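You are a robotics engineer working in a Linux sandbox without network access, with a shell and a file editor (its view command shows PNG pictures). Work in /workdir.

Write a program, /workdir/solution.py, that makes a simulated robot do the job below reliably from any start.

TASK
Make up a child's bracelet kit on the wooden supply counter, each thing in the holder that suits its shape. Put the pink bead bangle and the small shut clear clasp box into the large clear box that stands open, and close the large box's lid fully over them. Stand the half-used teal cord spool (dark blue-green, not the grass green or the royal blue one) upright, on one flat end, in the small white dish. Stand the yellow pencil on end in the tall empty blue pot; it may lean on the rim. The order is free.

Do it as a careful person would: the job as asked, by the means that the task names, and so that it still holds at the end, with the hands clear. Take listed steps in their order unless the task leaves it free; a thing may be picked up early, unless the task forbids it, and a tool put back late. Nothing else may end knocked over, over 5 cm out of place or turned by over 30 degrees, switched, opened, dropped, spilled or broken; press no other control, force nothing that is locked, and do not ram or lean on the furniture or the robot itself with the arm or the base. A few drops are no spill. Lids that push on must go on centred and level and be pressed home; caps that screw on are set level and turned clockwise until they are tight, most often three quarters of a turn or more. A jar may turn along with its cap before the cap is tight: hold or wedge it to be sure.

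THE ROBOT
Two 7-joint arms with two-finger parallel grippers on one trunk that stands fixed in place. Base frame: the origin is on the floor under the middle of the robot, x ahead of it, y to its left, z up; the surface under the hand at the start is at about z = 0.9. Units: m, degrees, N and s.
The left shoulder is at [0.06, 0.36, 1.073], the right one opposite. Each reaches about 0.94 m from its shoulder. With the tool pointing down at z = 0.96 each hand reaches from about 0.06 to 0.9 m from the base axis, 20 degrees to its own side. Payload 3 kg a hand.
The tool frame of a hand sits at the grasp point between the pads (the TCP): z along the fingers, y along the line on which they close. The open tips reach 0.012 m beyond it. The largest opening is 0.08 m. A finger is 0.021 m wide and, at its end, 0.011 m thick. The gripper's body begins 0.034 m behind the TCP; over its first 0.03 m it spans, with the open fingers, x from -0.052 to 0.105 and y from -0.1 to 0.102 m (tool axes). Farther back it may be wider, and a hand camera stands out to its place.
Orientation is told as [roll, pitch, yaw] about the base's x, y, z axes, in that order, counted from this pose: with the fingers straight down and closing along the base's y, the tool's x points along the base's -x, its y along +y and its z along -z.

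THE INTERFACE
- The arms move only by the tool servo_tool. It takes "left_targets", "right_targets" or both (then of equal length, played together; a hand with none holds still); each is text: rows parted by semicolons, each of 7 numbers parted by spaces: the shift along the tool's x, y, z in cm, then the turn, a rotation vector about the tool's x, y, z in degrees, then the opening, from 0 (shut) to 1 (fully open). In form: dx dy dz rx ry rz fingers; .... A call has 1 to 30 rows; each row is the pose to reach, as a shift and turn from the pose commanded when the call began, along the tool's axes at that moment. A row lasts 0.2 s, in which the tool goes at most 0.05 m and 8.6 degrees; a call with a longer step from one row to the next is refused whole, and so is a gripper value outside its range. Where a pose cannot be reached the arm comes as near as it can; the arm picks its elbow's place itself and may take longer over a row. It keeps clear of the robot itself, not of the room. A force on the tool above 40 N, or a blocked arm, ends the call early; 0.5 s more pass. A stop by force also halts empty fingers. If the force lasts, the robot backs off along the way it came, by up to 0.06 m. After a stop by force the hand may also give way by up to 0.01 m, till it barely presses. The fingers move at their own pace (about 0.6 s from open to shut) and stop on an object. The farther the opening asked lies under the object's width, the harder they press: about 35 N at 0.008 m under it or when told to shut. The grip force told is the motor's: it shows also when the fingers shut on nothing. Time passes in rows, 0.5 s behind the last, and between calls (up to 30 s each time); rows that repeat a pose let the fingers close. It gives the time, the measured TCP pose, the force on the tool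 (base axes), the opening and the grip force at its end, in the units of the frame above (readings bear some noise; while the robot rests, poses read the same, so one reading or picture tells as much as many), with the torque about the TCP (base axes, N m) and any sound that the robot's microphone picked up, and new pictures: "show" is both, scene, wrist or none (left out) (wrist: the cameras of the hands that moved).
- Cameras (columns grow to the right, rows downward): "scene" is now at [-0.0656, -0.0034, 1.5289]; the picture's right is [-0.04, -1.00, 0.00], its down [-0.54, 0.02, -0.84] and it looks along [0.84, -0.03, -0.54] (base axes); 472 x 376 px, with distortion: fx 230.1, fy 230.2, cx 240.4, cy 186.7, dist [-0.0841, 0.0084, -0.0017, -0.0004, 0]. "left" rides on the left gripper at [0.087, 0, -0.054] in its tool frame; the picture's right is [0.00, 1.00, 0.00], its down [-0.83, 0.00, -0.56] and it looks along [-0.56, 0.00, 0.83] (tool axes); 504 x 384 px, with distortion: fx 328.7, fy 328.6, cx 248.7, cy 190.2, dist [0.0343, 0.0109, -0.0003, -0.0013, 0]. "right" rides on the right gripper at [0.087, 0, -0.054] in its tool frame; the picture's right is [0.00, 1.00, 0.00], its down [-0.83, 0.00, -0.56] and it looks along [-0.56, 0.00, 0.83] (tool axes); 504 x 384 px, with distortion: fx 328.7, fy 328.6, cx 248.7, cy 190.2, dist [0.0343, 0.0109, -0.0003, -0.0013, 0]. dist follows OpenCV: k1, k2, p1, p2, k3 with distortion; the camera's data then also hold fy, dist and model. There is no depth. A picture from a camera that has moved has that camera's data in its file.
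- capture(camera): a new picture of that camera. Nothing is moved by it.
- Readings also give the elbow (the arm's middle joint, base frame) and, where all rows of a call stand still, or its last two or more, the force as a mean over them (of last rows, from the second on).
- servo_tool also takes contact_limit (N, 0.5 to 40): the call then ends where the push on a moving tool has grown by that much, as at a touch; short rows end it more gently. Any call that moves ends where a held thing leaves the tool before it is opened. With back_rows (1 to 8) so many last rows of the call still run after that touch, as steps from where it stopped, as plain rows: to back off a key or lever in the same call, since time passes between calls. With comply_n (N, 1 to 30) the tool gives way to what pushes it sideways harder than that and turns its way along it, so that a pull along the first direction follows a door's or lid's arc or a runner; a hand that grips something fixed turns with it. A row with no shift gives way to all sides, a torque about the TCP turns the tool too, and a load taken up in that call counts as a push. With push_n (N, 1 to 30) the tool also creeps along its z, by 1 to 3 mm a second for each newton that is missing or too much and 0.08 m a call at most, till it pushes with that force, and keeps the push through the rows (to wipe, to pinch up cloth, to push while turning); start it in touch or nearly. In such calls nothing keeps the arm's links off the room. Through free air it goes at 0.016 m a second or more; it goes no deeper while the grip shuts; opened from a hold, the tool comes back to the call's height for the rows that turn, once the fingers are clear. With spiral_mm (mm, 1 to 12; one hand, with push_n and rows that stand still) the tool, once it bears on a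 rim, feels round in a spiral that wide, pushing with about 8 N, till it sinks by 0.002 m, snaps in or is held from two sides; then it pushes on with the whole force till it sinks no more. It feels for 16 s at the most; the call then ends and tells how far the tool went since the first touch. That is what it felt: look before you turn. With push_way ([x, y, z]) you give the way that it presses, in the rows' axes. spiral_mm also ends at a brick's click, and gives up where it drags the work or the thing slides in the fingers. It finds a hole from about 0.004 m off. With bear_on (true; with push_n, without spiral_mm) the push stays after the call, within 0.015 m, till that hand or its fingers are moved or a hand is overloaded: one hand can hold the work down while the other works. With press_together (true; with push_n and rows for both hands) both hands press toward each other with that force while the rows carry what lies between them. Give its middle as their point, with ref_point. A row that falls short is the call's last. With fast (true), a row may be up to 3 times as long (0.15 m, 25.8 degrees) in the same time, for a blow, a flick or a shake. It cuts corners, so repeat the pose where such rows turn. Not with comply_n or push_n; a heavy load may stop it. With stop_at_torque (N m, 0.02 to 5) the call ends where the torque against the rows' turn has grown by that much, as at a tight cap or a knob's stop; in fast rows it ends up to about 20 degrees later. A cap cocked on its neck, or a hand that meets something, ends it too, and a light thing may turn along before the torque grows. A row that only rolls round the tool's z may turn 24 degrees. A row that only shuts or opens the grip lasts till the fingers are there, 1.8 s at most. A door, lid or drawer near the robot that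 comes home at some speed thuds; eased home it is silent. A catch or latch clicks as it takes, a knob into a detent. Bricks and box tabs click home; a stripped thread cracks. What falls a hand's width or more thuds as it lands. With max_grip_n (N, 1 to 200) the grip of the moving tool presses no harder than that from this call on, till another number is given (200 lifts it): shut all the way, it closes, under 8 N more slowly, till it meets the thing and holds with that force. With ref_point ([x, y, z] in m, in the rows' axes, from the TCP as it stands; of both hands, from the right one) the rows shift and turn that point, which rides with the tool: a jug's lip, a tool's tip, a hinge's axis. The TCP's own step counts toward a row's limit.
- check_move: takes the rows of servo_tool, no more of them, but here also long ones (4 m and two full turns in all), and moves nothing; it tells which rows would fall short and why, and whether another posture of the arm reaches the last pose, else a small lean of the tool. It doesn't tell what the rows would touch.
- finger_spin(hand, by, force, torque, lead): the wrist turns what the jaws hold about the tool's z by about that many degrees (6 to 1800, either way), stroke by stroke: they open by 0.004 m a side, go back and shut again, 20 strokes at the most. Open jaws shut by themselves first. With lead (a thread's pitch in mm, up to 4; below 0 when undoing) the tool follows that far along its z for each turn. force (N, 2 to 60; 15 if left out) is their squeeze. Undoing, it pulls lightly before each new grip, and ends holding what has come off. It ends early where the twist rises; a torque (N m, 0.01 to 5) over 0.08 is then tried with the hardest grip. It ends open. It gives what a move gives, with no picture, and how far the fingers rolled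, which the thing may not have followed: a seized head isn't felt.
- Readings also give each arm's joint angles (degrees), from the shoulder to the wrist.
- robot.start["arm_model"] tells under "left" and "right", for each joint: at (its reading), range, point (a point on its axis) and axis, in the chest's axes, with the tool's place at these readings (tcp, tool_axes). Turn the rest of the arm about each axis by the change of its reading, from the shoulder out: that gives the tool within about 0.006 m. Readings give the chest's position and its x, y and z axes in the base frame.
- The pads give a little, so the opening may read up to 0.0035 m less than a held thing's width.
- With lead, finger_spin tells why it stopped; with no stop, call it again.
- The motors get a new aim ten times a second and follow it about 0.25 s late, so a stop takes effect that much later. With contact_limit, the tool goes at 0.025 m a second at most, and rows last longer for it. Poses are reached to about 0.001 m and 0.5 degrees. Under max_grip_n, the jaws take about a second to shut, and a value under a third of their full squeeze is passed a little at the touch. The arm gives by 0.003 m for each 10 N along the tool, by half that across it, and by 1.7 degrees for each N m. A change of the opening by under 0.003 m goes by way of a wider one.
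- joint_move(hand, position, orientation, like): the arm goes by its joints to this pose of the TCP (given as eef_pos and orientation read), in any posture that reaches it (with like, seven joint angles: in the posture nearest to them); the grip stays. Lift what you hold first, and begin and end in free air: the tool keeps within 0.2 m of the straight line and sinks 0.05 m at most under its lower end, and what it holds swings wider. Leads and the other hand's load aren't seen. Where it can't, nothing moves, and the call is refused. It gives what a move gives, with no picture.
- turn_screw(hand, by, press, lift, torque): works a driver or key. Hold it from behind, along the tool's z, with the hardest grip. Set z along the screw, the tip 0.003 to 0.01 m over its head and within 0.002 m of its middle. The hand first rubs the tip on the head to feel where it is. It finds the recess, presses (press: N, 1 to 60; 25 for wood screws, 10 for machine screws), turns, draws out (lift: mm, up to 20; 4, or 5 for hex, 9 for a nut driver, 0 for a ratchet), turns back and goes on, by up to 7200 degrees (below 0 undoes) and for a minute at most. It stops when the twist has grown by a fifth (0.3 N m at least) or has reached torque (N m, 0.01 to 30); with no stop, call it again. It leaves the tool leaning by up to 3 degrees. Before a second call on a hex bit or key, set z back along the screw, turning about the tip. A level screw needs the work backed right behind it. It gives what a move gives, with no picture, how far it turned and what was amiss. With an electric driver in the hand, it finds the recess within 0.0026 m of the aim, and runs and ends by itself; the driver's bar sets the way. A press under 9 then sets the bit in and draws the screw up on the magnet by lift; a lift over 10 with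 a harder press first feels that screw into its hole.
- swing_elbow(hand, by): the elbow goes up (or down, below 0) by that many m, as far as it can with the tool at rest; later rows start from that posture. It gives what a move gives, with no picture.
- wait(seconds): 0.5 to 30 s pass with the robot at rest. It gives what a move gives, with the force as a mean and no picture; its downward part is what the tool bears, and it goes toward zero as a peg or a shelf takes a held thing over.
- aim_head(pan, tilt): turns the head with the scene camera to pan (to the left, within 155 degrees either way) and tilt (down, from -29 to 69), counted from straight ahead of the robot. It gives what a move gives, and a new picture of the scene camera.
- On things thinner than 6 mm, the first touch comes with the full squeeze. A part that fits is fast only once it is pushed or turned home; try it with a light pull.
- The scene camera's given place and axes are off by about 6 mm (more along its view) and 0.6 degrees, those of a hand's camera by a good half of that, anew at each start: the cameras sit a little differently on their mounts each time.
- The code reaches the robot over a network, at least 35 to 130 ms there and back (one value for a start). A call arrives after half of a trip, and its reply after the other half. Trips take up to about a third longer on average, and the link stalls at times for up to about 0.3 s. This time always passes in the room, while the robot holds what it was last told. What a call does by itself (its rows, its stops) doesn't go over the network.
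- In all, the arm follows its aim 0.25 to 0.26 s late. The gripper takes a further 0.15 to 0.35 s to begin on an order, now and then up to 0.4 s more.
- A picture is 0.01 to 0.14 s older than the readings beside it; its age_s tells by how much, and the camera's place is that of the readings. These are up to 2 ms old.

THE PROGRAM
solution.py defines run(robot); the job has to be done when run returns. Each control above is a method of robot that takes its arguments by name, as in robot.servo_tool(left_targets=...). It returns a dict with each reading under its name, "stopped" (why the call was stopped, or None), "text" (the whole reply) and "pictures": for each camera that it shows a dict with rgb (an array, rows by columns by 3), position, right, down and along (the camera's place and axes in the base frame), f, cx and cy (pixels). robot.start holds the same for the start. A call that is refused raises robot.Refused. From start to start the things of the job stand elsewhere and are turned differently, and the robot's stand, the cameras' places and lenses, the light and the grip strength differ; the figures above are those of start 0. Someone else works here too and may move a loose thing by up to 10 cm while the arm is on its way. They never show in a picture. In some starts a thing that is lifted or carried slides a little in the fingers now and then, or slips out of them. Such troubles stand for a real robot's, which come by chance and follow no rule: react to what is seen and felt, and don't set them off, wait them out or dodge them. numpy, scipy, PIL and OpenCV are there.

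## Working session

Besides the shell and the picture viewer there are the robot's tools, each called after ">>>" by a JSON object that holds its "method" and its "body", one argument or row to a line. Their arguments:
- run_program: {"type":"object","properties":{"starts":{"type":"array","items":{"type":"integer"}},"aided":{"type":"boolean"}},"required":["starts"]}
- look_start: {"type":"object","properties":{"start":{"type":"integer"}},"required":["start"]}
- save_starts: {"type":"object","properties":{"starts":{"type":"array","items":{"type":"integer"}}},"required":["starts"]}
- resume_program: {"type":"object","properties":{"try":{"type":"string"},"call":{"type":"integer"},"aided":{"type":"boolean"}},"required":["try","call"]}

Start 0 reads:
t: 0.0
left_eef_pos: [0.4692, 0.1239, 1.26]
left_orientation: [0.0, 0.0, 0.0]
left_ft_force: [-0.8, -0.5, 0.1]
left_moment: [-0.01, 0.01, 0.0]
left_grip_width: 0.0801
left_grasp_force: 0.1
left_joint angles: [19.9, -15.3, 8.5, 107.3, 2.2, 87.8, 28.0]
left_elbow: [0.0512, 0.3504, 1.3991]
right_eef_pos: [0.5826, -0.3223, 1.329]
right_orientation: [0.0, 0.0, 0.0]
right_ft_force: [-0.5, 0.7, 0.1]
right_moment: [0.0, 0.02, -0.01]
right_grip_width: 0.0801
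right_grasp_force: 0.1
right_joint angles: [4.4, -2.1, -0.3, 82.7, 0.0, 99.4, 4.2]
right_elbow: [0.1319, -0.3557, 1.3923]
chest position: [-0.0001, -0.0001, 1.0729]
chest axes: [[1.0, -0.0002, 0.0], [0.0002, 1.0, 0.0], [0.0, 0.0, 1.0]]
head pan, tilt: [-2.0, 33.0]
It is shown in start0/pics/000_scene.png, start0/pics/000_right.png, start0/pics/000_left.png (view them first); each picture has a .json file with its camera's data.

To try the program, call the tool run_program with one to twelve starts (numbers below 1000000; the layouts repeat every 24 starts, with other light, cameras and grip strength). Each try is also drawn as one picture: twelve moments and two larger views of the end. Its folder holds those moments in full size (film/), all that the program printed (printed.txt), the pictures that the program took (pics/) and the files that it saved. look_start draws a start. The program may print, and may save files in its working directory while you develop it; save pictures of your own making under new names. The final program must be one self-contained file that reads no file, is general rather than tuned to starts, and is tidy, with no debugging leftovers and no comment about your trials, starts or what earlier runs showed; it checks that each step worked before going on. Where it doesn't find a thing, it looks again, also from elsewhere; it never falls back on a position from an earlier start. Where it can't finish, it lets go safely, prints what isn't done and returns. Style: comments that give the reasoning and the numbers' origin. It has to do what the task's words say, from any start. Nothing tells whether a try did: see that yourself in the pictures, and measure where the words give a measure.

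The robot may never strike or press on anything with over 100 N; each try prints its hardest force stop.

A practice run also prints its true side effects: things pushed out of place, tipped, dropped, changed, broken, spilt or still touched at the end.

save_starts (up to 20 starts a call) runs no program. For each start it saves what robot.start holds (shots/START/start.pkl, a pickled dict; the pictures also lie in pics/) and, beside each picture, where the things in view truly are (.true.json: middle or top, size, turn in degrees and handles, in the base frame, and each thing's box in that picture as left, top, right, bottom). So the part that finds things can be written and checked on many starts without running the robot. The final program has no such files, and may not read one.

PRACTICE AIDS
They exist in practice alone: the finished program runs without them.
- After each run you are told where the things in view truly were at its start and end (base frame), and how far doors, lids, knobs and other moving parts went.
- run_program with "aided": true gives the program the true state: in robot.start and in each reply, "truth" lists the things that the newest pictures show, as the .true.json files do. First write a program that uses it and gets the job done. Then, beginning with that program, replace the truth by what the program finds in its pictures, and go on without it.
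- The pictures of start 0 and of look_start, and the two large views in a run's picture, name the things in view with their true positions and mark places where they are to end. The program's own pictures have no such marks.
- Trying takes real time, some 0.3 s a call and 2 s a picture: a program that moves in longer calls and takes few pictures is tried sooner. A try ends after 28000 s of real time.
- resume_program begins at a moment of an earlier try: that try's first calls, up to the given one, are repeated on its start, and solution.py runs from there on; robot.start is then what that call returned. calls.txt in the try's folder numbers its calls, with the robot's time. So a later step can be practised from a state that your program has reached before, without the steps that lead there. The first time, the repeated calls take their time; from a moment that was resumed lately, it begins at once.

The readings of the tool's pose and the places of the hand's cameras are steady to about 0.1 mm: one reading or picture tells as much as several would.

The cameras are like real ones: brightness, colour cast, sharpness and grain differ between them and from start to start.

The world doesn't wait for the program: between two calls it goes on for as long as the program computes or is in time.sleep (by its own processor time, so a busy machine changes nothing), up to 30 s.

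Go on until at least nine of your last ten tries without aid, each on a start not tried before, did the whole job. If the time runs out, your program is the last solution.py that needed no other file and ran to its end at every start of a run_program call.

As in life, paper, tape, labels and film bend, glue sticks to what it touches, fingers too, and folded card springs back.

```bash
cd /workdir; ls -laR . | head -50; cat start0/pics/*.json; nproc; python3 -V; pip list 2>/dev/null
```

```text
.:
total 16
drwxr-xr-x  4 agent agent 4096 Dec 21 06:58 .
drwxr-xr-x 22 root  root  4096 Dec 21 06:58 ..
drwxr-xr-x  2 agent agent 4096 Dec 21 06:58 pics
drwxr-xr-x  3 agent agent 4096 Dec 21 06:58 start0

./pics:
total 8
drwxr-xr-x 2 agent agent 4096 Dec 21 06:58 .
drwxr-xr-x 4 agent agent 4096 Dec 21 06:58 ..

./start0:
total 12
drwxr-xr-x 3 agent agent 4096 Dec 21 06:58 .
drwxr-xr-x 4 agent agent 4096 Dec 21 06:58 ..
drwxr-xr-x 2 agent agent 4096 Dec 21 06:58 pics

./start0/pics:
total 780
drwxr-xr-x 2 agent agent   4096 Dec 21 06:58 .
drwxr-xr-x 3 agent agent   4096 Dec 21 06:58 ..
-rw-r--r-- 1 agent agent    273 Jan  1  1970 000_left.json
-rw-r--r-- 1 agent agent 249000 Jan  1  1970 000_left.png
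-rw-r--r-- 1 agent agent    274 Jan  1  1970 000_right.json
-rw-r--r-- 1 agent agent 251637 Jan  1  1970 000_right.png
-rw-r--r-- 1 agent agent    280 Jan  1  1970 000_scene.json
-rw-r--r-- 1 agent agent 271759 Jan  1  1970 000_scene.png
{"position": [0.3822, 0.1231, 1.3134], "right": [-0.0008, 1.0, 0.0007], "down": [0.8268, 0.0003, 0.5626], "along": [0.5626, 0.001, -0.8268], "f": 328.7, "cx": 248.7, "cy": 190.2, "fy": 328.6, "dist": [0.0343, 0.0109, -0.0003, -0.0013, 0], "model": "radial", "age_s": 0.125}{"position": [0.4968, -0.3225, 1.3832], "right": [-0.0008, 1.0, 0.0006], "down": [0.8267, 0.0004, 0.5627], "along": [0.5627, 0.0009, -0.8267], "f": 328.7, "cx": 248.7, "cy": 190.2, "fy": 328.6, "dist": [0.0343, 0.0109, -0.0003, -0.0013, 0], "model": "radial", "age_s": 0.13}{"position": [-0.0656, -0.0034, 1.5289], "right": [-0.0351, -0.9994, 0.0], "down": [-0.5445, 0.0191, -0.8385], "along": [0.838, -0.0295, -0.5448], "f": 230.1, "cx": 240.4, "cy": 186.7, "fy": 230.2, "dist": [-0.0841, 0.0084, -0.0017, -0.0004, 0], "model": "radial", "age_s": 0.115}2
Python 3.13.15
```

View /workdir/start0/pics/000_scene.png

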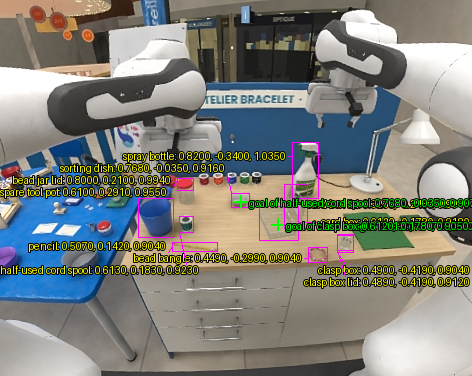

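View /workdir/start0/pics/000_left.png

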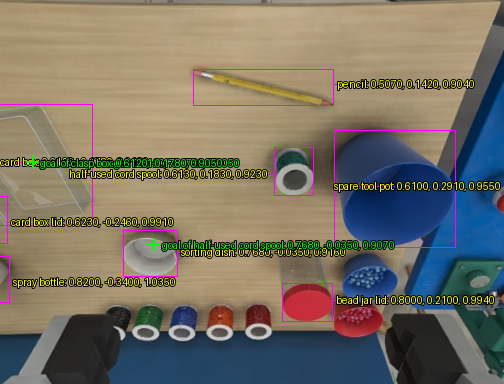

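View /workdir/start0/pics/000_right.png

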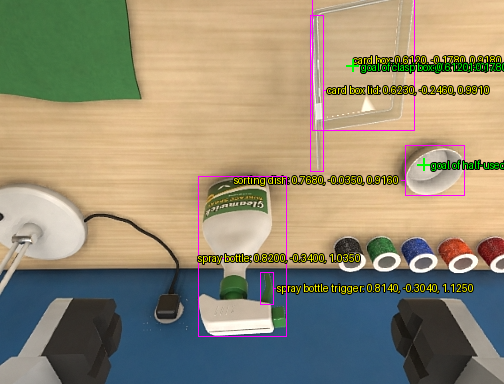

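>>> {"method": "save_starts", "body": {
  "starts": [0,1,2,3,4,5,6,7,8,9,10,11]
}}

```text
shots/0: start.pkl, pics/000_scene.true.json, pics/000_right.true.json, pics/000_left.true.json
shots/1: start.pkl, pics/000_scene.true.json, pics/000_right.true.json, pics/000_left.true.json
shots/2: start.pkl, pics/000_scene.true.json, pics/000_right.true.json, pics/000_left.true.json
shots/3: start.pkl, pics/000_scene.true.json, pics/000_right.true.json, pics/000_left.true.json
shots/4: start.pkl, pics/000_scene.true.json, pics/000_right.true.json, pics/000_left.true.json
shots/5: start.pkl, pics/000_scene.true.json, pics/000_right.true.json, pics/000_left.true.json
shots/6: start.pkl, pics/000_scene.true.json, pics/000_right.true.json, pics/000_left.true.json
shots/7: start.pkl, pics/000_scene.true.json, pics/000_right.true.json, pics/000_left.true.json
shots/8: start.pkl, pics/000_scene.true.json, pics/000_right.true.json, pics/000_left.true.json
shots/9: start.pkl, pics/000_scene.true.json, pics/000_right.true.json, pics/000_left.true.json
shots/10: start.pkl, pics/000_scene.true.json, pics/000_right.true.json, pics/000_left.true.json
shots/11: start.pkl, pics/000_scene.true.json, pics/000_right.true.json, pics/000_left.true.json
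```

>>> {"method": "look_start", "body": {
  "start": 1
}}

```text
t: 0.0
left_eef_pos: [0.518, 0.1989, 1.2664]
left_orientation: [0.0, 0.0, 0.0]
left_ft_force: [-0.8, 0.9, -0.2]
left_moment: [0.0, 0.04, 0.03]
left_grip_width: 0.0802
left_grasp_force: 0.0
left_joint angles: [11.7, -12.7, 6.6, 103.8, 1.5, 88.8, 18.1]
left_elbow: [0.0703, 0.3495, 1.3971]
right_eef_pos: [0.5899, -0.3295, 1.32]
right_orientation: [0.0, 0.0, 0.0]
right_ft_force: [0.3, 0.2, -0.4]
right_moment: [0.03, -0.01, -0.03]
right_grip_width: 0.0798
right_grasp_force: 0.0
right_joint angles: [1.5, -1.4, 1.8, 83.3, 0.0, 98.1, 3.3]
right_elbow: [0.1357, -0.3553, 1.3918]
chest position: [0.0001, -0.0001, 1.073]
chest axes: [[1.0, -0.0002, 0.0], [0.0002, 1.0, 0.0], [0.0, 0.0, 1.0]]
head pan, tilt: [-3.6, 36.7]
pictures: runs/002_start1/pics/000_scene.png, runs/002_start1/pics/000_right.png, runs/002_start1/pics/000_left.png
```

```bash
cd /workdir; ls shots/0 shots/0/pics; for c in scene left right; do python3 -c "
import json;d=json.load(open('shots/0/pics/000_$c.true.json'));print(json.dumps(d)[:5000])"; done; python3 -c "
import pickle
d=pickle.load(open('shots/0/start.pkl','rb'))
for k,v in d.items():
    if k=='pictures':
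        for c,p in v.items(): print(c,{a:(b if a!='rgb' else b.shape) for a,b in p.items()})
    else: print(k,repr(v))
"; python3 -c "
import cv2,scipy,numpy,PIL;print(cv2.__version__,scipy.__version__,numpy.__version__,PIL.__version__)
import matplotlib"
```

```text
shots/0:
pics
start.pkl

shots/0/pics:
000_left.json
000_left.png
000_left.true.json
000_right.json
000_right.png
000_right.true.json
000_scene.json
000_scene.png
000_scene.true.json
{"time_s": 0.0, "things": [{"name": "bead bangle", "centre": [0.449, -0.299, 0.904], "size": [0.066, 0.066, 0.008], "yaw": 1.0, "tilt": 0, "foot_top_z": [0.9, 0.908], "box": [308, 247, 327, 262]}, {"name": "card box", "centre": [0.612, -0.178, 0.918], "size": [0.15, 0.111, 0.036], "yaw": -171.0, "tilt": 0, "foot_top_z": [0.9, 0.936], "box": [259, 206, 298, 240]}, {"name": "clasp box", "centre": [0.49, -0.419, 0.904], "size": [0.068, 0.045, 0.009], "yaw": -37.0, "tilt": 0, "foot_top_z": [0.9, 0.909], "box": [337, 235, 353, 252]}, {"name": "card box lid", "centre": [0.623, -0.246, 0.991], "handles": [[0.625, -0.253, 1.046]], "moves": "turns", "axis": [0.99, 0.16, 0.0], "pivot": [0.621, -0.233, 0.936], "now": 100.1, "shut_open": [0.0, 170.0], "box": [284, 184, 307, 228]}, {"name": "half-used cord spool", "centre": [0.613, 0.183, 0.923], "size": [0.049, 0.049, 0.046], "yaw": 7.0, "tilt": 0, "foot_top_z": [0.9, 0.946], "box": [179, 216, 193, 232]}, {"name": "sorting dish", "centre": [0.768, -0.035, 0.916], "size": [0.084, 0.082, 0.033], "yaw": -143.0, "tilt": 0, "foot_top_z": [0.9, 0.933], "box": [231, 193, 249, 207]}, {"name": "pencil", "centre": [0.507, 0.142, 0.904], "size": [0.172, 0.008, 0.008], "yaw": 77.0, "tilt": 0, "foot_top_z": [0.9, 0.908], "box": [172, 242, 217, 251]}, {"name": "spare tool pot", "centre": [0.61, 0.291,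 0.955], "size": [0.12, 0.117, 0.109], "yaw": -81.0, "tilt": 0, "foot_top_z": [0.9, 1.009], "box": [138, 198, 173, 237]}, {"name": "spray bottle trigger", "centre": [0.814, -0.304, 1.125], "handles": [[0.812, -0.297, 1.12]], "moves": "turns", "axis": [-0.98, -0.17, 0.0], "pivot": [0.814, -0.308, 1.148], "now": -0.0, "shut_open": [0.0, 20.0]}, {"name": "spray bottle", "centre": [0.82, -0.34, 1.035], "size": [0.111, 0.058, 0.27], "yaw": -80.0, "tilt": 0, "foot_top_z": [0.9, 1.17], "box": [292, 142, 318, 198]}, {"name": "bead jar lid", "centre": [0.8, 0.21, 0.994], "size": [0.074, 0.072, 0.014], "yaw": -90.0, "tilt": 0, "foot_top_z": [0.987, 1.001], "box": [177, 178, 193, 190]}, {"name": "clasp box lid", "centre": [0.489, -0.419, 0.912], "handles": [[0.476, -0.437, 0.91]], "moves": "turns", "axis": [-0.8, 0.6, 0.0], "pivot": [0.503, -0.401, 0.909], "now": -0.0, "shut_open": [0.0, 170.0], "box": [337, 234, 353, 250]}]}
{"time_s": 0.0, "things": [{"name": "bead bangle", "centre": [0.449, -0.299, 0.904], "size": [0.066, 0.066, 0.008], "yaw": 1.0, "tilt": 0, "foot_top_z": [0.9, 0.908]}, {"name": "card box", "centre": [0.612, -0.178, 0.918], "size": [0.15, 0.111, 0.036], "yaw": -171.0, "tilt": 0, "foot_top_z": [0.9, 0.936], "box": [-14, 104, 92, 225]}, {"name": "clasp box", "centre": [0.49, -0.419, 0.904], "size": [0.068, 0.045, 0.009], "yaw": -37.0, "tilt": 0, "foot_top_z": [0.9, 0.909]}, {"name": "card box lid", "centre": [0.623, -0.246, 0.991], "handles": [[0.625, -0.253, 1.046]], "moves": "turns", "axis": [0.99, 0.16, 0.0], "pivot": [0.621, -0.233, 0.936], "now": 100.1, "shut_open": [0.0, 170.0], "box": [-14, 196, 7, 243]}, {"name": "half-used cord spool", "centre": [0.613, 0.183, 0.923], "size": [0.049, 0.049, 0.046], "yaw": 7.0, "tilt": 0, "foot_top_z": [0.9, 0.946], "box":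 [274, 147, 313, 195]}, {"name": "sorting dish", "centre": [0.768, -0.035, 0.916], "size": [0.084, 0.082, 0.033], "yaw": -143.0, "tilt": 0, "foot_top_z": [0.9, 0.933], "box": [123, 230, 177, 276]}, {"name": "pencil", "centre": [0.507, 0.142, 0.904], "size": [0.172, 0.008, 0.008], "yaw": 77.0, "tilt": 0, "foot_top_z": [0.9, 0.908], "box": [193, 69, 333, 105]}, {"name": "spare tool pot", "centre": [0.61, 0.291, 0.955], "size": [0.12, 0.117, 0.109], "yaw": -81.0, "tilt": 0, "foot_top_z": [0.9, 1.009], "box": [334, 130, 455, 247]}, {"name": "spray bottle trigger", "centre": [0.814, -0.304, 1.125], "handles": [[0.812, -0.297, 1.12]], "moves": "turns", "axis": [-0.98, -0.17, 0.0], "pivot": [0.814, -0.308, 1.148], "now": -0.0, "shut_open": [0.0, 20.0]}, {"name": "spray bottle", "centre": [0.82, -0.34, 1.035], "size": [0.111, 0.058, 0.27], "yaw": -80.0, "tilt": 0, "foot_top_z": [0.9, 1.17], "box": [-15, 256, 9, 302]}, {"name": "bead jar lid", "centre": [0.8, 0.21, 0.994], "size": [0.074, 0.072, 0.014], "yaw": -90.0, "tilt": 0, "foot_top_z": [0.987, 1.001], "box": [282, 283, 332, 321]}, {"name": "clasp box lid", "centre": [0.489, -0.419, 0.912], "handles": [[0.476, -0.437, 0.91]], "moves": "turns", "axis": [-0.8, 0.6, 0.0], "pivot": [0.503, -0.401, 0.909], "now": -0.0, "shut_open": [0.0, 170.0]}]}
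{"time_s": 0.0, "things": [{"name": "bead bangle", "centre": [0.449, -0.299, 0.904], "size": [0.066, 0.066, 0.008], "yaw": 1.0, "tilt": 0, "foot_top_z": [0.9, 0.908]}, {"name": "card box", "centre": [0.612, -0.178, 0.918], "size": [0.15, 0.111, 0.036], "yaw": -171.0, "tilt": 0, "foot_top_z": [0.9, 0.936], "box": [312, -8, 414, 130]}, {"name": "clasp box", "centre": [0.49, -0.419, 0.904], "size": [0.068, 0.045, 0.009], "yaw": -37.0, "tilt": 0, "foot_top_z": [0.9, 0.909]}, {"name": "card box lid", "centre": [0.623, -0.246, 0.991], "handles": [[0.625, -0.253, 1.046]], "moves": "turns", "axis": [0.99, 0.16, 0.0], "pivot": [0.621, -0.233, 0.936], "now": 100.1, "shut_open": [0.0, 170.0], "box": [310, 15, 323, 171]}, {"name": "half-used cord spool", "centre": [0.613, 0.183, 0.923], "size": [0.049, 0.049, 0.046], "yaw": 7.0, "tilt": 0, "foot_top_z": [0.9, 0.946]}, {"name": "sorting dish", "centre": [0.768, -0.035, 0.916], "size": [0.084, 0.082, 0.033], "yaw": -143.0, "tilt": 0, "foot_top_z": [0.9, 0.933], "box": [405, 145, 464, 195]}, {"name": "pencil", "centre": [0.507, 0.142, 0.904], "size": [0.172, 0.008, 0.008], "yaw": 77.0, "tilt": 0, "foot_top_z": [0.9, 0.908]}, {"name": "spare tool pot", "centre": [0.61, 0.291, 0.955], "size": [0.12, 0.117, 0.109], "yaw": -81.0, "tilt": 0, "foot_top_z": [0.9, 1.009]}, {"name": "spray bottle trigger", "centre": [0.814, -0.304, 1.125], "handles": [[0.812, -0.297, 1.12]], "moves": "turns", "axis": [-0.98, -0.17, 0.0], "pivot": [0.814, -0.308, 1.148], "now": -0.0, "shut_open": [0.0, 20.0], "box": [260, 272, 273, 304]}, {"name": "spray bottle", "centre": [0.82, -0.34, 1.035], "size": [0.111, 0.058, 0.27], "yaw": -80.0, "tilt": 0, "foot_top_z": [0.9, 1.17], "box": [198, 176, 286, 336]}, {"name": "bead jar lid", "centre": [0.8, 0.21, 0.994], "size":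 [0.074, 0.072, 0.014], "yaw": -90.0, "tilt": 0, "foot_top_z": [0.987, 1.001]}, {"name": "clasp box lid", "centre": [0.489, -0.419, 0.912], "handles": [[0.476, -0.437, 0.91]], "moves": "turns", "axis": [-0.8, 0.6, 0.0], "pivot": [0.503, -0.401, 0.909], "now": -0.0, "shut_open": [0.0, 170.0]}]}
stopped None
text 't: 0.0\nleft_eef_pos: [0.4692, 0.1239, 1.26]\nleft_orientation: [0.0, 0.0, 0.0]\nleft_ft_force: [-0.8, -0.5, 0.1]\nleft_moment: [-0.01, 0.01, 0.0]\nleft_grip_width: 0.0801\nleft_grasp_force: 0.1\nleft_joint angles: [19.9, -15.3, 8.5, 107.3, 2.2, 87.8, 28.0]\nleft_elbow: [0.0512, 0.3504, 1.3991]\nright_eef_pos: [0.5826, -0.3223, 1.329]\nright_orientation: [0.0, 0.0, 0.0]\nright_ft_force: [-0.5, 0.7, 0.1]\nright_moment: [0.0, 0.02, -0.01]\nright_grip_width: 0.0801\nright_grasp_force: 0.1\nright_joint angles: [4.4, -2.1, -0.3, 82.7, 0.0, 99.4, 4.2]\nright_elbow: [0.1319, -0.3557, 1.3923]\nchest position: [-0.0001, -0.0001, 1.0729]\nchest axes: [[1.0, -0.0002, 0.0], [0.0002, 1.0, 0.0], [0.0, 0.0, 1.0]]\nhead pan, tilt: [-2.0, 33.0]'
t 0.0
left_eef_pos [0.4692, 0.1239, 1.26]
left_orientation [0.0, 0.0, 0.0]
left_ft_force [-0.8, -0.5, 0.1]
left_moment [-0.01, 0.01, 0.0]
left_grip_width 0.0801
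left_grasp_force 0.1
left_joint angles [19.9, -15.3, 8.5, 107.3, 2.2, 87.8, 28.0]
left_elbow [0.0512, 0.3504, 1.3991]
right_eef_pos [0.5826, -0.3223, 1.329]
right_orientation [0.0, 0.0, 0.0]
right_ft_force [-0.5, 0.7, 0.1]
right_moment [0.0, 0.02, -0.01]
right_grip_width 0.0801
right_grasp_force 0.1
right_joint angles [4.4, -2.1, -0.3, 82.7, 0.0, 99.4, 4.2]
right_elbow [0.1319, -0.3557, 1.3923]
chest position [-0.0001, -0.0001, 1.0729]
chest axes [[1.0, -0.0002, 0.0], [0.0002, 1.0, 0.0], [0.0, 0.0, 1.0]]
head pan, tilt [-2.0, 33.0]
scene {'position': array([-0.0656, -0.0034,  1.5289]), 'right': array([-0.0351, -0.9994,  0.    ]), 'down': array([-0.5445,  0.0191, -0.8385]), 'along': array([ 0.838 , -0.0295, -0.5448]), 'f': 230.1, 'cx': 240.4, 'cy': 186.7, 'fy': 230.2, 'dist': array([-0.0841,  0.0084, -0.0017, -0.0004,  0.    ]), 'model': 'radial', 'age_s': 0.115, 'rgb': (376, 472, 3)}
right {'position': array([ 0.4968, -0.3225,  1.3832]), 'right': array([-8.e-04,  1.e+00,  6.e-04]), 'down': array([8.267e-01, 4.000e-04, 5.627e-01]), 'along': array([ 0.5627,  0.0009, -0.8267]), 'f': 328.7, 'cx': 248.7, 'cy': 190.2, 'fy': 328.6, 'dist': array([ 0.0343,  0.0109, -0.0003, -0.0013,  0.    ]), 'model': 'radial', 'age_s': 0.13, 'rgb': (384, 504, 3)}
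left {'position': array([0.3822, 0.1231, 1.3134]), 'right': array([-8.e-04,  1.e+00,  7.e-04]), 'down': array([8.268e-01, 3.000e-04, 5.626e-01]), 'along': array([ 0.5626,  0.001 , -0.8268]), 'f': 328.7, 'cx': 248.7, 'cy': 190.2, 'fy': 328.6, 'dist': array([ 0.0343,  0.0109, -0.0003, -0.0013,  0.    ]), 'model': 'radial', 'age_s': 0.125, 'rgb': (384, 504, 3)}
arm_model {'left': {'at': [19.94, -15.3, 8.49, 107.33, 2.23, 87.81, 28.03], 'range': [[-164.0, 164.0], [-99.0, 99.0], [-164.0, 164.0], [6.0, 174.0], [-164.0, 164.0], [-33.0, 179.0], [-209.0, 119.0]], 'point': [[0.06, 0.36, 0.0], [0.06, 0.36, 0.0], [-0.0184, 0.3884, 0.3048], [0.0514, 0.3501, 0.3263], [0.3913, 0.1654, 0.3941], [0.3913, 0.1654, 0.3941], [0.469, 0.124, 0.2871]], 'axis': [[0.0, 0.0, -1.0], [0.341, 0.9401, 0.0], [0.2481, -0.09, -0.9645], [0.4711, 0.8812, 0.039], [-0.8819, 0.4698, 0.0381], [0.4702, 0.8826, 0.0], [-0.0001, 0.0, 1.0]], 'slides': [False, False, False, False, False, False, False], 'tcp': [0.469, 0.124, 0.1871], 'tool_axes': [[-1.0, 0.0002, -0.0001], [0.0002, 1.0, 0.0], [0.0001, 0.0, -1.0]]}, 'right': {'at': [4.43, -2.13, -0.28, 82.71, -0.01, 99.42, 4.17], 'range': [[-164.0, 164.0], [-99.0, 99.0], [-164.0, 164.0], [6.0, 174.0], [-164.0, 164.0], [-33.0, 179.0], [-209.0, 119.0]], 'point': [[0.06, -0.36, 0.0], [0.06, -0.36, 0.0], [0.0483, -0.3609, 0.3158], [0.1305, -0.3549, 0.3188], [0.4949, -0.3285, 0.4631], [0.4949, -0.3285, 0.4631], [0.5827, -0.3221, 0.3561]], 'axis': [[0.0, 0.0, 1.0], [-0.0773, 0.997, 0.0], [-0.037, -0.0029, 0.9993], [-0.0724, 0.9974, 0.0002], [0.9839, 0.0714, 0.1636], [-0.0724, 0.9974, 0.0], [0.0, 0.0, -1.0]], 'slides': [False, False, False, False, False, False, False], 'tcp': [0.5827, -0.3221, 0.2561], 'tool_axes': [[-1.0, 0.0002, 0.0], [0.0002, 1.0, 0.0], [0.0, 0.0, -1.0]]}}
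4.12.0 1.16.1 2.3.5 12.3.0Traceback (most recent call last):
  File "<string>", line 3, in <module>
    import matplotlib
ModuleNotFoundError: No module named 'matplotlib'
```

>>> {"method": "save_starts", "body": {
  "starts": [12,13,14,15,16,17,18,19,20,21,22,23]
}}

```text
shots/12: start.pkl, pics/000_scene.true.json, pics/000_right.true.json, pics/000_left.true.json
shots/13: start.pkl, pics/000_scene.true.json, pics/000_right.true.json, pics/000_left.true.json
shots/14: start.pkl, pics/000_scene.true.json, pics/000_right.true.json, pics/000_left.true.json
shots/15: start.pkl, pics/000_scene.true.json, pics/000_right.true.json, pics/000_left.true.json
shots/16: start.pkl, pics/000_scene.true.json, pics/000_right.true.json, pics/000_left.true.json
shots/17: start.pkl, pics/000_scene.true.json, pics/000_right.true.json, pics/000_left.true.json
shots/18: start.pkl, pics/000_scene.true.json, pics/000_right.true.json, pics/000_left.true.json
shots/19: start.pkl, pics/000_scene.true.json, pics/000_right.true.json, pics/000_left.true.json
shots/20: start.pkl, pics/000_scene.true.json, pics/000_right.true.json, pics/000_left.true.json
shots/21: start.pkl, pics/000_scene.true.json, pics/000_right.true.json, pics/000_left.true.json
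shots/22: start.pkl, pics/000_scene.true.json, pics/000_right.true.json, pics/000_left.true.json
shots/23: start.pkl, pics/000_scene.true.json, pics/000_right.true.json, pics/000_left.true.json
```

```bash
cd /workdir; mkdir -p dev; cat > dev/tab.py <<'E'
import json,pickle
names=['bead bangle','clasp box','card box','card box lid','half-used cord spool','sorting dish','pencil','spare tool pot','spray bottle','bead jar lid']
T={}
for s in range(24):
    th={}
    for c in ['scene','left','right']:
        for t in json.load(open(f'shots/{s}/pics/000_{c}.true.json'))['things']: th[t['name']]=t
    T[s]=th
alln=sorted(set(n for th in T.values() for n in th))
print(alln)
for n in alln:
    if 'trigger' in n or n=='clasp box lid': continue
    print(n)
    for s in range(24):
        t=T[s].get(n)
        if not t: print(s,'-');continue
        if 'size' in t: print(s,t['centre'],t['size'],t['yaw'],t['tilt'],t['foot_top_z'][0])
        else: print(s,t['centre'],t['axis'],t['pivot'],t['now'],t['handles'])
for s in range(24):
    d=pickle.load(open(f'shots/{s}/start.pkl','rb'))
    print(s,d['left_eef_pos'],d['right_eef_pos'],d['head pan, tilt'],d['pictures']['scene']['f'],d['pictures']['left']['f'],d['pictures']['left']['rgb'].shape)
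E
python3 dev/tab.py
```

```text
['bead bangle', 'bead jar', 'bead jar lid', 'card box', 'card box lid', 'clasp box', 'clasp box lid', 'half-used cord spool', 'lobster clasp', 'microfibre cloth', 'pencil', 'sorting dish', 'spare tool pot', 'spray bottle', 'spray bottle trigger']
bead bangle
0 [0.449, -0.299, 0.904] [0.066, 0.066, 0.008] 1.0 0 0.9
1 [0.605, -0.344, 0.904] [0.066, 0.066, 0.008] -53.0 0 0.9
2 [0.717, -0.194, 0.904] [0.066, 0.066, 0.008] -27.0 0 0.9
3 [0.542, -0.359, 0.904] [0.066, 0.066, 0.008] -104.0 0 0.9
4 [0.458, -0.31, 0.904] [0.066, 0.066, 0.008] -70.0 0 0.9
5 [0.539, -0.188, 0.904] [0.066, 0.066, 0.008] -5.0 0 0.9
6 [0.712, -0.344, 0.904] [0.066, 0.066, 0.008] -178.0 0 0.9
7 [0.542, -0.417, 0.904] [0.066, 0.066, 0.008] -81.0 0 0.9
8 [0.749, -0.382, 0.904] [0.066, 0.066, 0.008] -137.0 0 0.9
9 [0.558, -0.269, 0.904] [0.066, 0.066, 0.008] 37.0 0 0.9
10 [0.526, -0.398, 0.904] [0.066, 0.066, 0.008] 33.0 0 0.9
11 [0.677, -0.34, 0.904] [0.066, 0.066, 0.008] -106.0 0 0.9
12 [0.53, -0.414, 0.904] [0.066, 0.066, 0.008] 134.0 0 0.9
13 [0.51, -0.146, 0.904] [0.066, 0.066, 0.008] 75.0 0 0.9
14 [0.693, -0.423, 0.904] [0.066, 0.066, 0.008] 10.0 0 0.9
15 [0.512, -0.414, 0.904] [0.066, 0.066, 0.008] 53.0 0 0.9
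16 [0.577, -0.389, 0.904] [0.066, 0.066, 0.008] 52.0 0 0.9
17 [0.582, -0.201, 0.904] [0.066, 0.066, 0.008] 150.0 0 0.9
18 [0.701, -0.327, 0.904] [0.066, 0.066, 0.008] -73.0 0 0.9
19 [0.542, -0.468, 0.904] [0.066, 0.066, 0.008] -67.0 0 0.9
20 [0.503, -0.242, 0.904] [0.066, 0.066, 0.008] -96.0 0 0.9
21 [0.514, -0.272, 0.904] [0.066, 0.066, 0.008] 49.0 0 0.9
22 [0.63, -0.411, 0.904] [0.066, 0.066, 0.008] 66.0 0 0.9
23 [0.516, -0.321, 0.904] [0.066, 0.066, 0.008] -87.0 0 0.9
bead jar
0 -
1 -
2 [0.8, 0.16, 0.949] [0.074, 0.074, 0.098] -90.0 0 0.9
3 -
4 -
5 [0.85, 0.26, 0.949] [0.074, 0.074, 0.098] -90.0 0 0.9
6 -
7 -
8 -
9 -
10 -
11 -
12 -
13 [0.85, 0.21, 0.949] [0.074, 0.074, 0.098] -90.0 0 0.9
14 -
15 -
16 -
17 [0.8, 0.26, 0.949] [0.074, 0.074, 0.098] -90.0 0 0.9
18 -
19 -
20 [0.8, 0.26, 0.949] [0.074, 0.074, 0.098] -90.0 0 0.9
21 -
22 [0.8, 0.21, 0.949] [0.074, 0.074, 0.098] -90.0 0 0.9
23 [0.85, 0.16, 0.949] [0.074, 0.074, 0.098] -90.0 0 0.9
bead jar lid
0 [0.8, 0.21, 0.994] [0.074, 0.072, 0.014] -90.0 0 0.987
1 [0.85, 0.21, 0.994] [0.074, 0.072, 0.014] -90.0 0 0.987
2 [0.8, 0.16, 0.994] [0.074, 0.072, 0.014] -90.0 0 0.987
3 [0.85, 0.21, 0.994] [0.074, 0.072, 0.014] -90.0 0 0.987
4 [0.8, 0.21, 0.994] [0.074, 0.072, 0.014] -90.0 0 0.987
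5 [0.85, 0.26, 0.994] [0.074, 0.072, 0.014] -90.0 0 0.987
6 -
7 [0.8, 0.21, 0.994] [0.074, 0.072, 0.014] -90.0 0 0.987
8 [0.85, 0.21, 0.994] [0.074, 0.072, 0.014] -90.0 0 0.987
9 -
10 -
11 [0.9, 0.21, 0.994] [0.074, 0.072, 0.014] -90.0 0 0.987
12 -
13 [0.85, 0.21, 0.994] [0.074, 0.072, 0.014] -90.0 0 0.987
14 -
15 -
16 -
17 [0.8, 0.26, 0.994] [0.074, 0.072, 0.014] -90.0 0 0.987
18 [0.85, 0.26, 0.994] [0.074, 0.072, 0.014] -90.0 0 0.987
19 [0.85, 0.16, 0.994] [0.074, 0.072, 0.014] -90.0 0 0.987
20 [0.8, 0.26, 0.994] [0.074, 0.072, 0.014] -90.0 0 0.987
21 -
22 [0.8, 0.21, 0.994] [0.074, 0.072, 0.014] -90.0 0 0.987
23 [0.85, 0.16, 0.994] [0.074, 0.072, 0.014] -90.0 0 0.987
card box
0 [0.612, -0.178, 0.918] [0.15, 0.111, 0.036] -171.0 0 0.9
1 [0.854, -0.135, 0.918] [0.15, 0.111, 0.036] 95.0 0 0.9
2 [0.538, -0.014, 0.918] [0.15, 0.111, 0.036] 25.0 0 0.9
3 [0.763, -0.093, 0.918] [0.15, 0.111, 0.036] -49.0 0 0.9
4 [0.678, -0.002, 0.918] [0.15, 0.111, 0.036] 162.0 0 0.9
5 [0.739, -0.062, 0.918] [0.15, 0.111, 0.036] -57.0 0 0.9
6 [0.728, -0.022, 0.918] [0.15, 0.111, 0.036] -179.0 0 0.9
7 [0.54, -0.148, 0.918] [0.15, 0.111, 0.036] -66.0 0 0.9
8 [0.594, -0.211, 0.918] [0.15, 0.111, 0.036] -5.0 0 0.9
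9 [0.738, -0.321, 0.918] [0.15, 0.111, 0.036] 92.0 0 0.9
10 [0.624, -0.214, 0.918] [0.15, 0.111, 0.036] 29.0 0 0.9
11 [0.799, -0.134, 0.918] [0.15, 0.111, 0.036] -89.0 0 0.9
12 [0.808, -0.19, 0.918] [0.15, 0.111, 0.036] -12.0 0 0.9
13 [0.738, -0.177, 0.918] [0.15, 0.111, 0.036] -84.0 0 0.9
14 [0.627, -0.069, 0.918] [0.15, 0.111, 0.036] -178.0 0 0.9
15 [0.648, -0.232, 0.918] [0.15, 0.111, 0.036] -130.0 0 0.9
16 [0.587, -0.09, 0.918] [0.15, 0.111, 0.036] -7.0 0 0.9
17 [0.522, 0.017, 0.918] [0.15, 0.111, 0.036] -15.0 0 0.9
18 [0.564, -0.16, 0.918] [0.15, 0.111, 0.036] -110.0 0 0.9
19 [0.574, -0.262, 0.918] [0.15, 0.111, 0.036] -109.0 0 0.9
20 [0.524, -0.046, 0.918] [0.15, 0.111, 0.036] 47.0 0 0.9
21 [0.72, -0.118, 0.918] [0.15, 0.111, 0.036] 98.0 0 0.9
22 [0.659, -0.238, 0.918] [0.15, 0.111, 0.036] -53.0 0 0.9
23 [0.547, -0.15, 0.918] [0.15, 0.111, 0.036] -83.0 0 0.9
card box lid
0 [0.623, -0.246, 0.991] [0.99, 0.16, 0.0] [0.621, -0.233, 0.936] 100.1 [[0.625, -0.253, 1.046]]
1 [0.786, -0.142, 0.991] [0.09, -1.0, 0.0] [0.798, -0.14, 0.936] 100.1 [[0.778, -0.142, 1.046]]
2 [0.509, 0.048, 0.991] [-0.91, -0.42, 0.0] [0.514, 0.037, 0.936] 100.1 [[0.506, 0.055, 1.046]]
3 [0.815, -0.049, 0.991] [-0.65, 0.76, 0.0] [0.805, -0.057, 0.936] 100.1 [[0.821, -0.043, 1.046]]
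4 [0.656, -0.067, 0.991] [0.95, -0.32, 0.0] [0.66, -0.055, 0.936] 100.1 [[0.654, -0.074, 1.046]]
5 [0.797, -0.025, 0.991] [-0.54, 0.84, 0.0] [0.786, -0.032, 0.936] 100.1 [[0.803, -0.021, 1.046]]
6 [0.729, -0.091, 0.991] [1.0, 0.02, 0.0] [0.729, -0.078, 0.936] 100.1 [[0.73, -0.098, 1.046]]
7 [0.602, -0.12, 0.991] [-0.41, 0.91, 0.0] [0.591, -0.125, 0.936] 100.1 [[0.61, -0.117, 1.046]]
8 [0.6, -0.142, 0.991] [-1.0, 0.09, 0.0] [0.599, -0.155, 0.936] 100.1 [[0.601, -0.134, 1.046]]
9 [0.67, -0.324, 0.991] [0.03, -1.0, 0.0] [0.682, -0.323, 0.936] 100.1 [[0.662, -0.324, 1.046]]
10 [0.59, -0.155, 0.991] [-0.87, -0.49, 0.0] [0.596, -0.166, 0.936] 100.1 [[0.586, -0.148, 1.046]]
11 [0.867, -0.133, 0.991] [-0.01, 1.0, 0.0] [0.855, -0.134, 0.936] 100.1 [[0.875, -0.133, 1.046]]
12 [0.823, -0.122, 0.991] [-0.98, 0.21, 0.0] [0.82, -0.135, 0.936] 100.1 [[0.824, -0.115, 1.046]]
13 [0.806, -0.17, 0.991] [-0.1, 0.99, 0.0] [0.793, -0.172, 0.936] 100.1 [[0.814, -0.169, 1.046]]
14 [0.63, -0.137, 0.991] [1.0, 0.04, 0.0] [0.629, -0.125, 0.936] 100.1 [[0.63, -0.145, 1.046]]
15 [0.7, -0.276, 0.991] [0.65, 0.76, 0.0] [0.69, -0.268, 0.936] 100.1 [[0.706, -0.282, 1.046]]
16 [0.595, -0.022, 0.991] [-0.99, 0.12, 0.0] [0.594, -0.035, 0.936] 100.1 [[0.596, -0.014, 1.046]]
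17 [0.54, 0.083, 0.991] [-0.96, 0.27, 0.0] [0.537, 0.071, 0.936] 100.1 [[0.542, 0.09, 1.046]]
18 [0.628, -0.184, 0.991] [0.34, 0.94, 0.0] [0.616, -0.179, 0.936] 100.1 [[0.636, -0.186, 1.046]]
19 [0.639, -0.285, 0.991] [0.33, 0.94, 0.0] [0.627, -0.28, 0.936] 100.1 [[0.646, -0.287, 1.046]]
20 [0.474, 0.0, 0.991] [-0.68, -0.73, 0.0] [0.483, -0.008, 0.936] 100.1 [[0.468, 0.006, 1.046]]
21 [0.652, -0.128, 0.991] [0.14, -0.99, 0.0] [0.665, -0.126, 0.936] 100.1 [[0.644, -0.129, 1.046]]
22 [0.714, -0.197, 0.991] [-0.6, 0.8, 0.0] [0.704, -0.204, 0.936] 100.1 [[0.72, -0.192, 1.046]]
23 [0.615, -0.142, 0.991] [-0.12, 0.99, 0.0] [0.602, -0.143, 0.936] 100.1 [[0.623, -0.141, 1.046]]
clasp box
0 [0.49, -0.419, 0.904] [0.068, 0.045, 0.009] -37.0 0 0.9
1 [0.578, -0.201, 0.904] [0.068, 0.045, 0.009] 149.0 0 0.9
2 [0.648, -0.389, 0.904] [0.068, 0.045, 0.009] 61.0 0 0.9
3 [0.654, -0.352, 0.904] [0.068, 0.045, 0.009] 125.0 0 0.9
4 [0.666, -0.162, 0.904] [0.068, 0.045, 0.009] -53.0 0 0.9
5 [0.655, -0.246, 0.904] [0.068, 0.045, 0.009] 99.0 0 0.9
6 [0.592, -0.345, 0.904] [0.068, 0.045, 0.009] -164.0 0 0.9
7 [0.639, -0.415, 0.904] [0.068, 0.045, 0.009] -112.0 0 0.9
8 [0.762, -0.249, 0.904] [0.068, 0.045, 0.009] -8.0 0 0.9
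9 [0.893, -0.575, 0.904] [0.068, 0.045, 0.009] -81.0 0 0.9
10 [0.756, -0.405, 0.904] [0.068, 0.045, 0.009] -96.0 0 0.9
11 [0.694, -0.214, 0.904] [0.068, 0.045, 0.009] -60.0 0 0.9
12 [0.56, -0.123, 0.904] [0.068, 0.045, 0.009] -89.0 0 0.9
13 [0.571, -0.33, 0.904] [0.068, 0.045, 0.009] -46.0 0 0.9
14 [0.602, -0.33, 0.904] [0.068, 0.045, 0.009] -97.0 0 0.9
15 [0.802, -0.537, 0.904] [0.068, 0.045, 0.009] 29.0 0 0.9
16 [0.796, -0.346, 0.904] [0.068, 0.045, 0.009] 119.0 0 0.9
17 [0.535, -0.346, 0.904] [0.068, 0.045, 0.009] -147.0 0 0.9
18 [0.746, -0.126, 0.904] [0.068, 0.045, 0.009] 170.0 0 0.9
19 [0.721, -0.368, 0.904] [0.068, 0.045, 0.009] -178.0 0 0.9
20 [0.734, -0.369, 0.904] [0.068, 0.045, 0.009] -72.0 0 0.9
21 [0.641, -0.295, 0.904] [0.068, 0.045, 0.009] -24.0 0 0.9
22 [0.761, -0.53, 0.904] [0.068, 0.045, 0.009] -79.0 0 0.9
23 [0.747, -0.554, 0.904] [0.068, 0.045, 0.009] -79.0 0 0.9
half-used cord spool
0 [0.613, 0.183, 0.923] [0.049, 0.049, 0.046] 7.0 0 0.9
1 [0.567, -0.052, 0.923] [0.049, 0.049, 0.046] -147.0 0 0.9
2 [0.684, 0.063, 0.923] [0.049, 0.049, 0.046] -96.0 0 0.9
3 [0.506, -0.014, 0.923] [0.049, 0.049, 0.046] -84.0 0 0.9
4 [0.658, 0.325, 0.923] [0.049, 0.049, 0.046] 99.0 0 0.9
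5 [0.776, 0.086, 0.923] [0.049, 0.049, 0.046] 173.0 0 0.9
6 [0.691, 0.172, 0.923] [0.049, 0.049, 0.046] 61.0 0 0.9
7 [0.772, -0.09, 0.923] [0.049, 0.049, 0.046] 112.0 0 0.9
8 [0.613, -0.028, 0.923] [0.049, 0.049, 0.046] 45.0 0 0.9
9 [0.717, -0.002, 0.923] [0.049, 0.049, 0.046] 66.0 0 0.9
10 [0.699, 0.143, 0.923] [0.049, 0.049, 0.046] -73.0 0 0.9
11 [0.613, 0.091, 0.923] [0.049, 0.049, 0.046] -95.0 0 0.9
12 [0.447, 0.132, 0.923] [0.049, 0.049, 0.046] -57.0 0 0.9
13 [0.669, 0.102, 0.923] [0.049, 0.049, 0.046] 169.0 0 0.9
14 [0.714, 0.15, 0.923] [0.049, 0.049, 0.046] -32.0 0 0.9
15 [0.622, -0.013, 0.923] [0.049, 0.049, 0.046] 6.0 0 0.9
16 [0.843, 0.126, 0.923] [0.049, 0.049, 0.046] 4.0 0 0.9
17 [0.716, 0.098, 0.923] [0.049, 0.049, 0.046] -34.0 0 0.9
18 [0.544, 0.009, 0.923] [0.049, 0.049, 0.046] 117.0 0 0.9
19 [0.824, 0.072, 0.923] [0.049, 0.049, 0.046] -63.0 0 0.9
20 [0.665, 0.072, 0.923] [0.049, 0.049, 0.046] 95.0 0 0.9
21 [0.84, 0.025, 0.923] [0.049, 0.049, 0.046] 94.0 0 0.9
22 [0.52, -0.096, 0.923] [0.049, 0.049, 0.046] 106.0 0 0.9
23 [0.777, 0.028, 0.923] [0.049, 0.049, 0.046] -152.0 0 0.9
lobster clasp
0 -
1 [0.563, -0.18, 0.903] [0.014, 0.007, 0.003] 158.0 0 0.902
2 -
3 -
4 -
5 [0.662, -0.221, 0.903] [0.014, 0.007, 0.003] 107.0 0 0.902
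6 [0.572, -0.362, 0.903] [0.014, 0.007, 0.003] -177.0 0 0.902
7 [0.641, -0.441, 0.903] [0.014, 0.007, 0.003] -125.0 0 0.902
8 -
9 -
10 -
11 [0.716, -0.229, 0.903] [0.014, 0.007, 0.003] -75.0 0 0.902
12 [0.549, -0.147, 0.903] [0.014, 0.007, 0.003] -81.0 0 0.902
13 [0.58, -0.355, 0.903] [0.014, 0.007, 0.003] -38.0 0 0.902
14 -
15 -
16 [0.785, -0.325, 0.903] [0.014, 0.007, 0.003] -68.0 0 0.902
17 [0.521, -0.368, 0.903] [0.014, 0.007, 0.003] -162.0 0 0.902
18 [0.723, -0.121, 0.903] [0.014, 0.007, 0.003] -17.0 0 0.902
19 -
20 [0.73, -0.396, 0.903] [0.014, 0.007, 0.003] -63.0 0 0.902
21 [0.667, -0.295, 0.903] [0.014, 0.007, 0.003] -37.0 0 0.902
22 -
23 -
microfibre cloth
0 -
1 -
2 -
3 -
4 -
5 -
6 -
7 -
8 -Traceback (most recent call last):
  File "/workdir/dev/tab.py", line 18, in <module>
    else: print(s,t['centre'],t['axis'],t['pivot'],t['now'],t['handles'])
                              ~^^^^^^^^
KeyError: 'axis'
```

```bash
cd /workdir; cat > dev/mont.py <<'E'
import pickle,cv2,numpy as np
for k in range(2):
    ims=[]
    for s in range(12*k,12*k+12):
        d=pickle.load(open(f'shots/{s}/start.pkl','rb'))
        im=d['pictures']['scene']['rgb'][110:300,90:420,::-1]
        im=cv2.resize(im,None,fx=2,fy=2,interpolation=cv2.INTER_CUBIC).copy()
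        cv2.putText(im,str(s),(5,20),0,0.7,(0,255,255),2)
        ims.append(im)
    cv2.imwrite(f'dev/m{k}.png',np.vstack([np.hstack(ims[i:i+3]) for i in range(0,12,3)]))
E
python3 dev/mont.py
```

```text
(no output)
```

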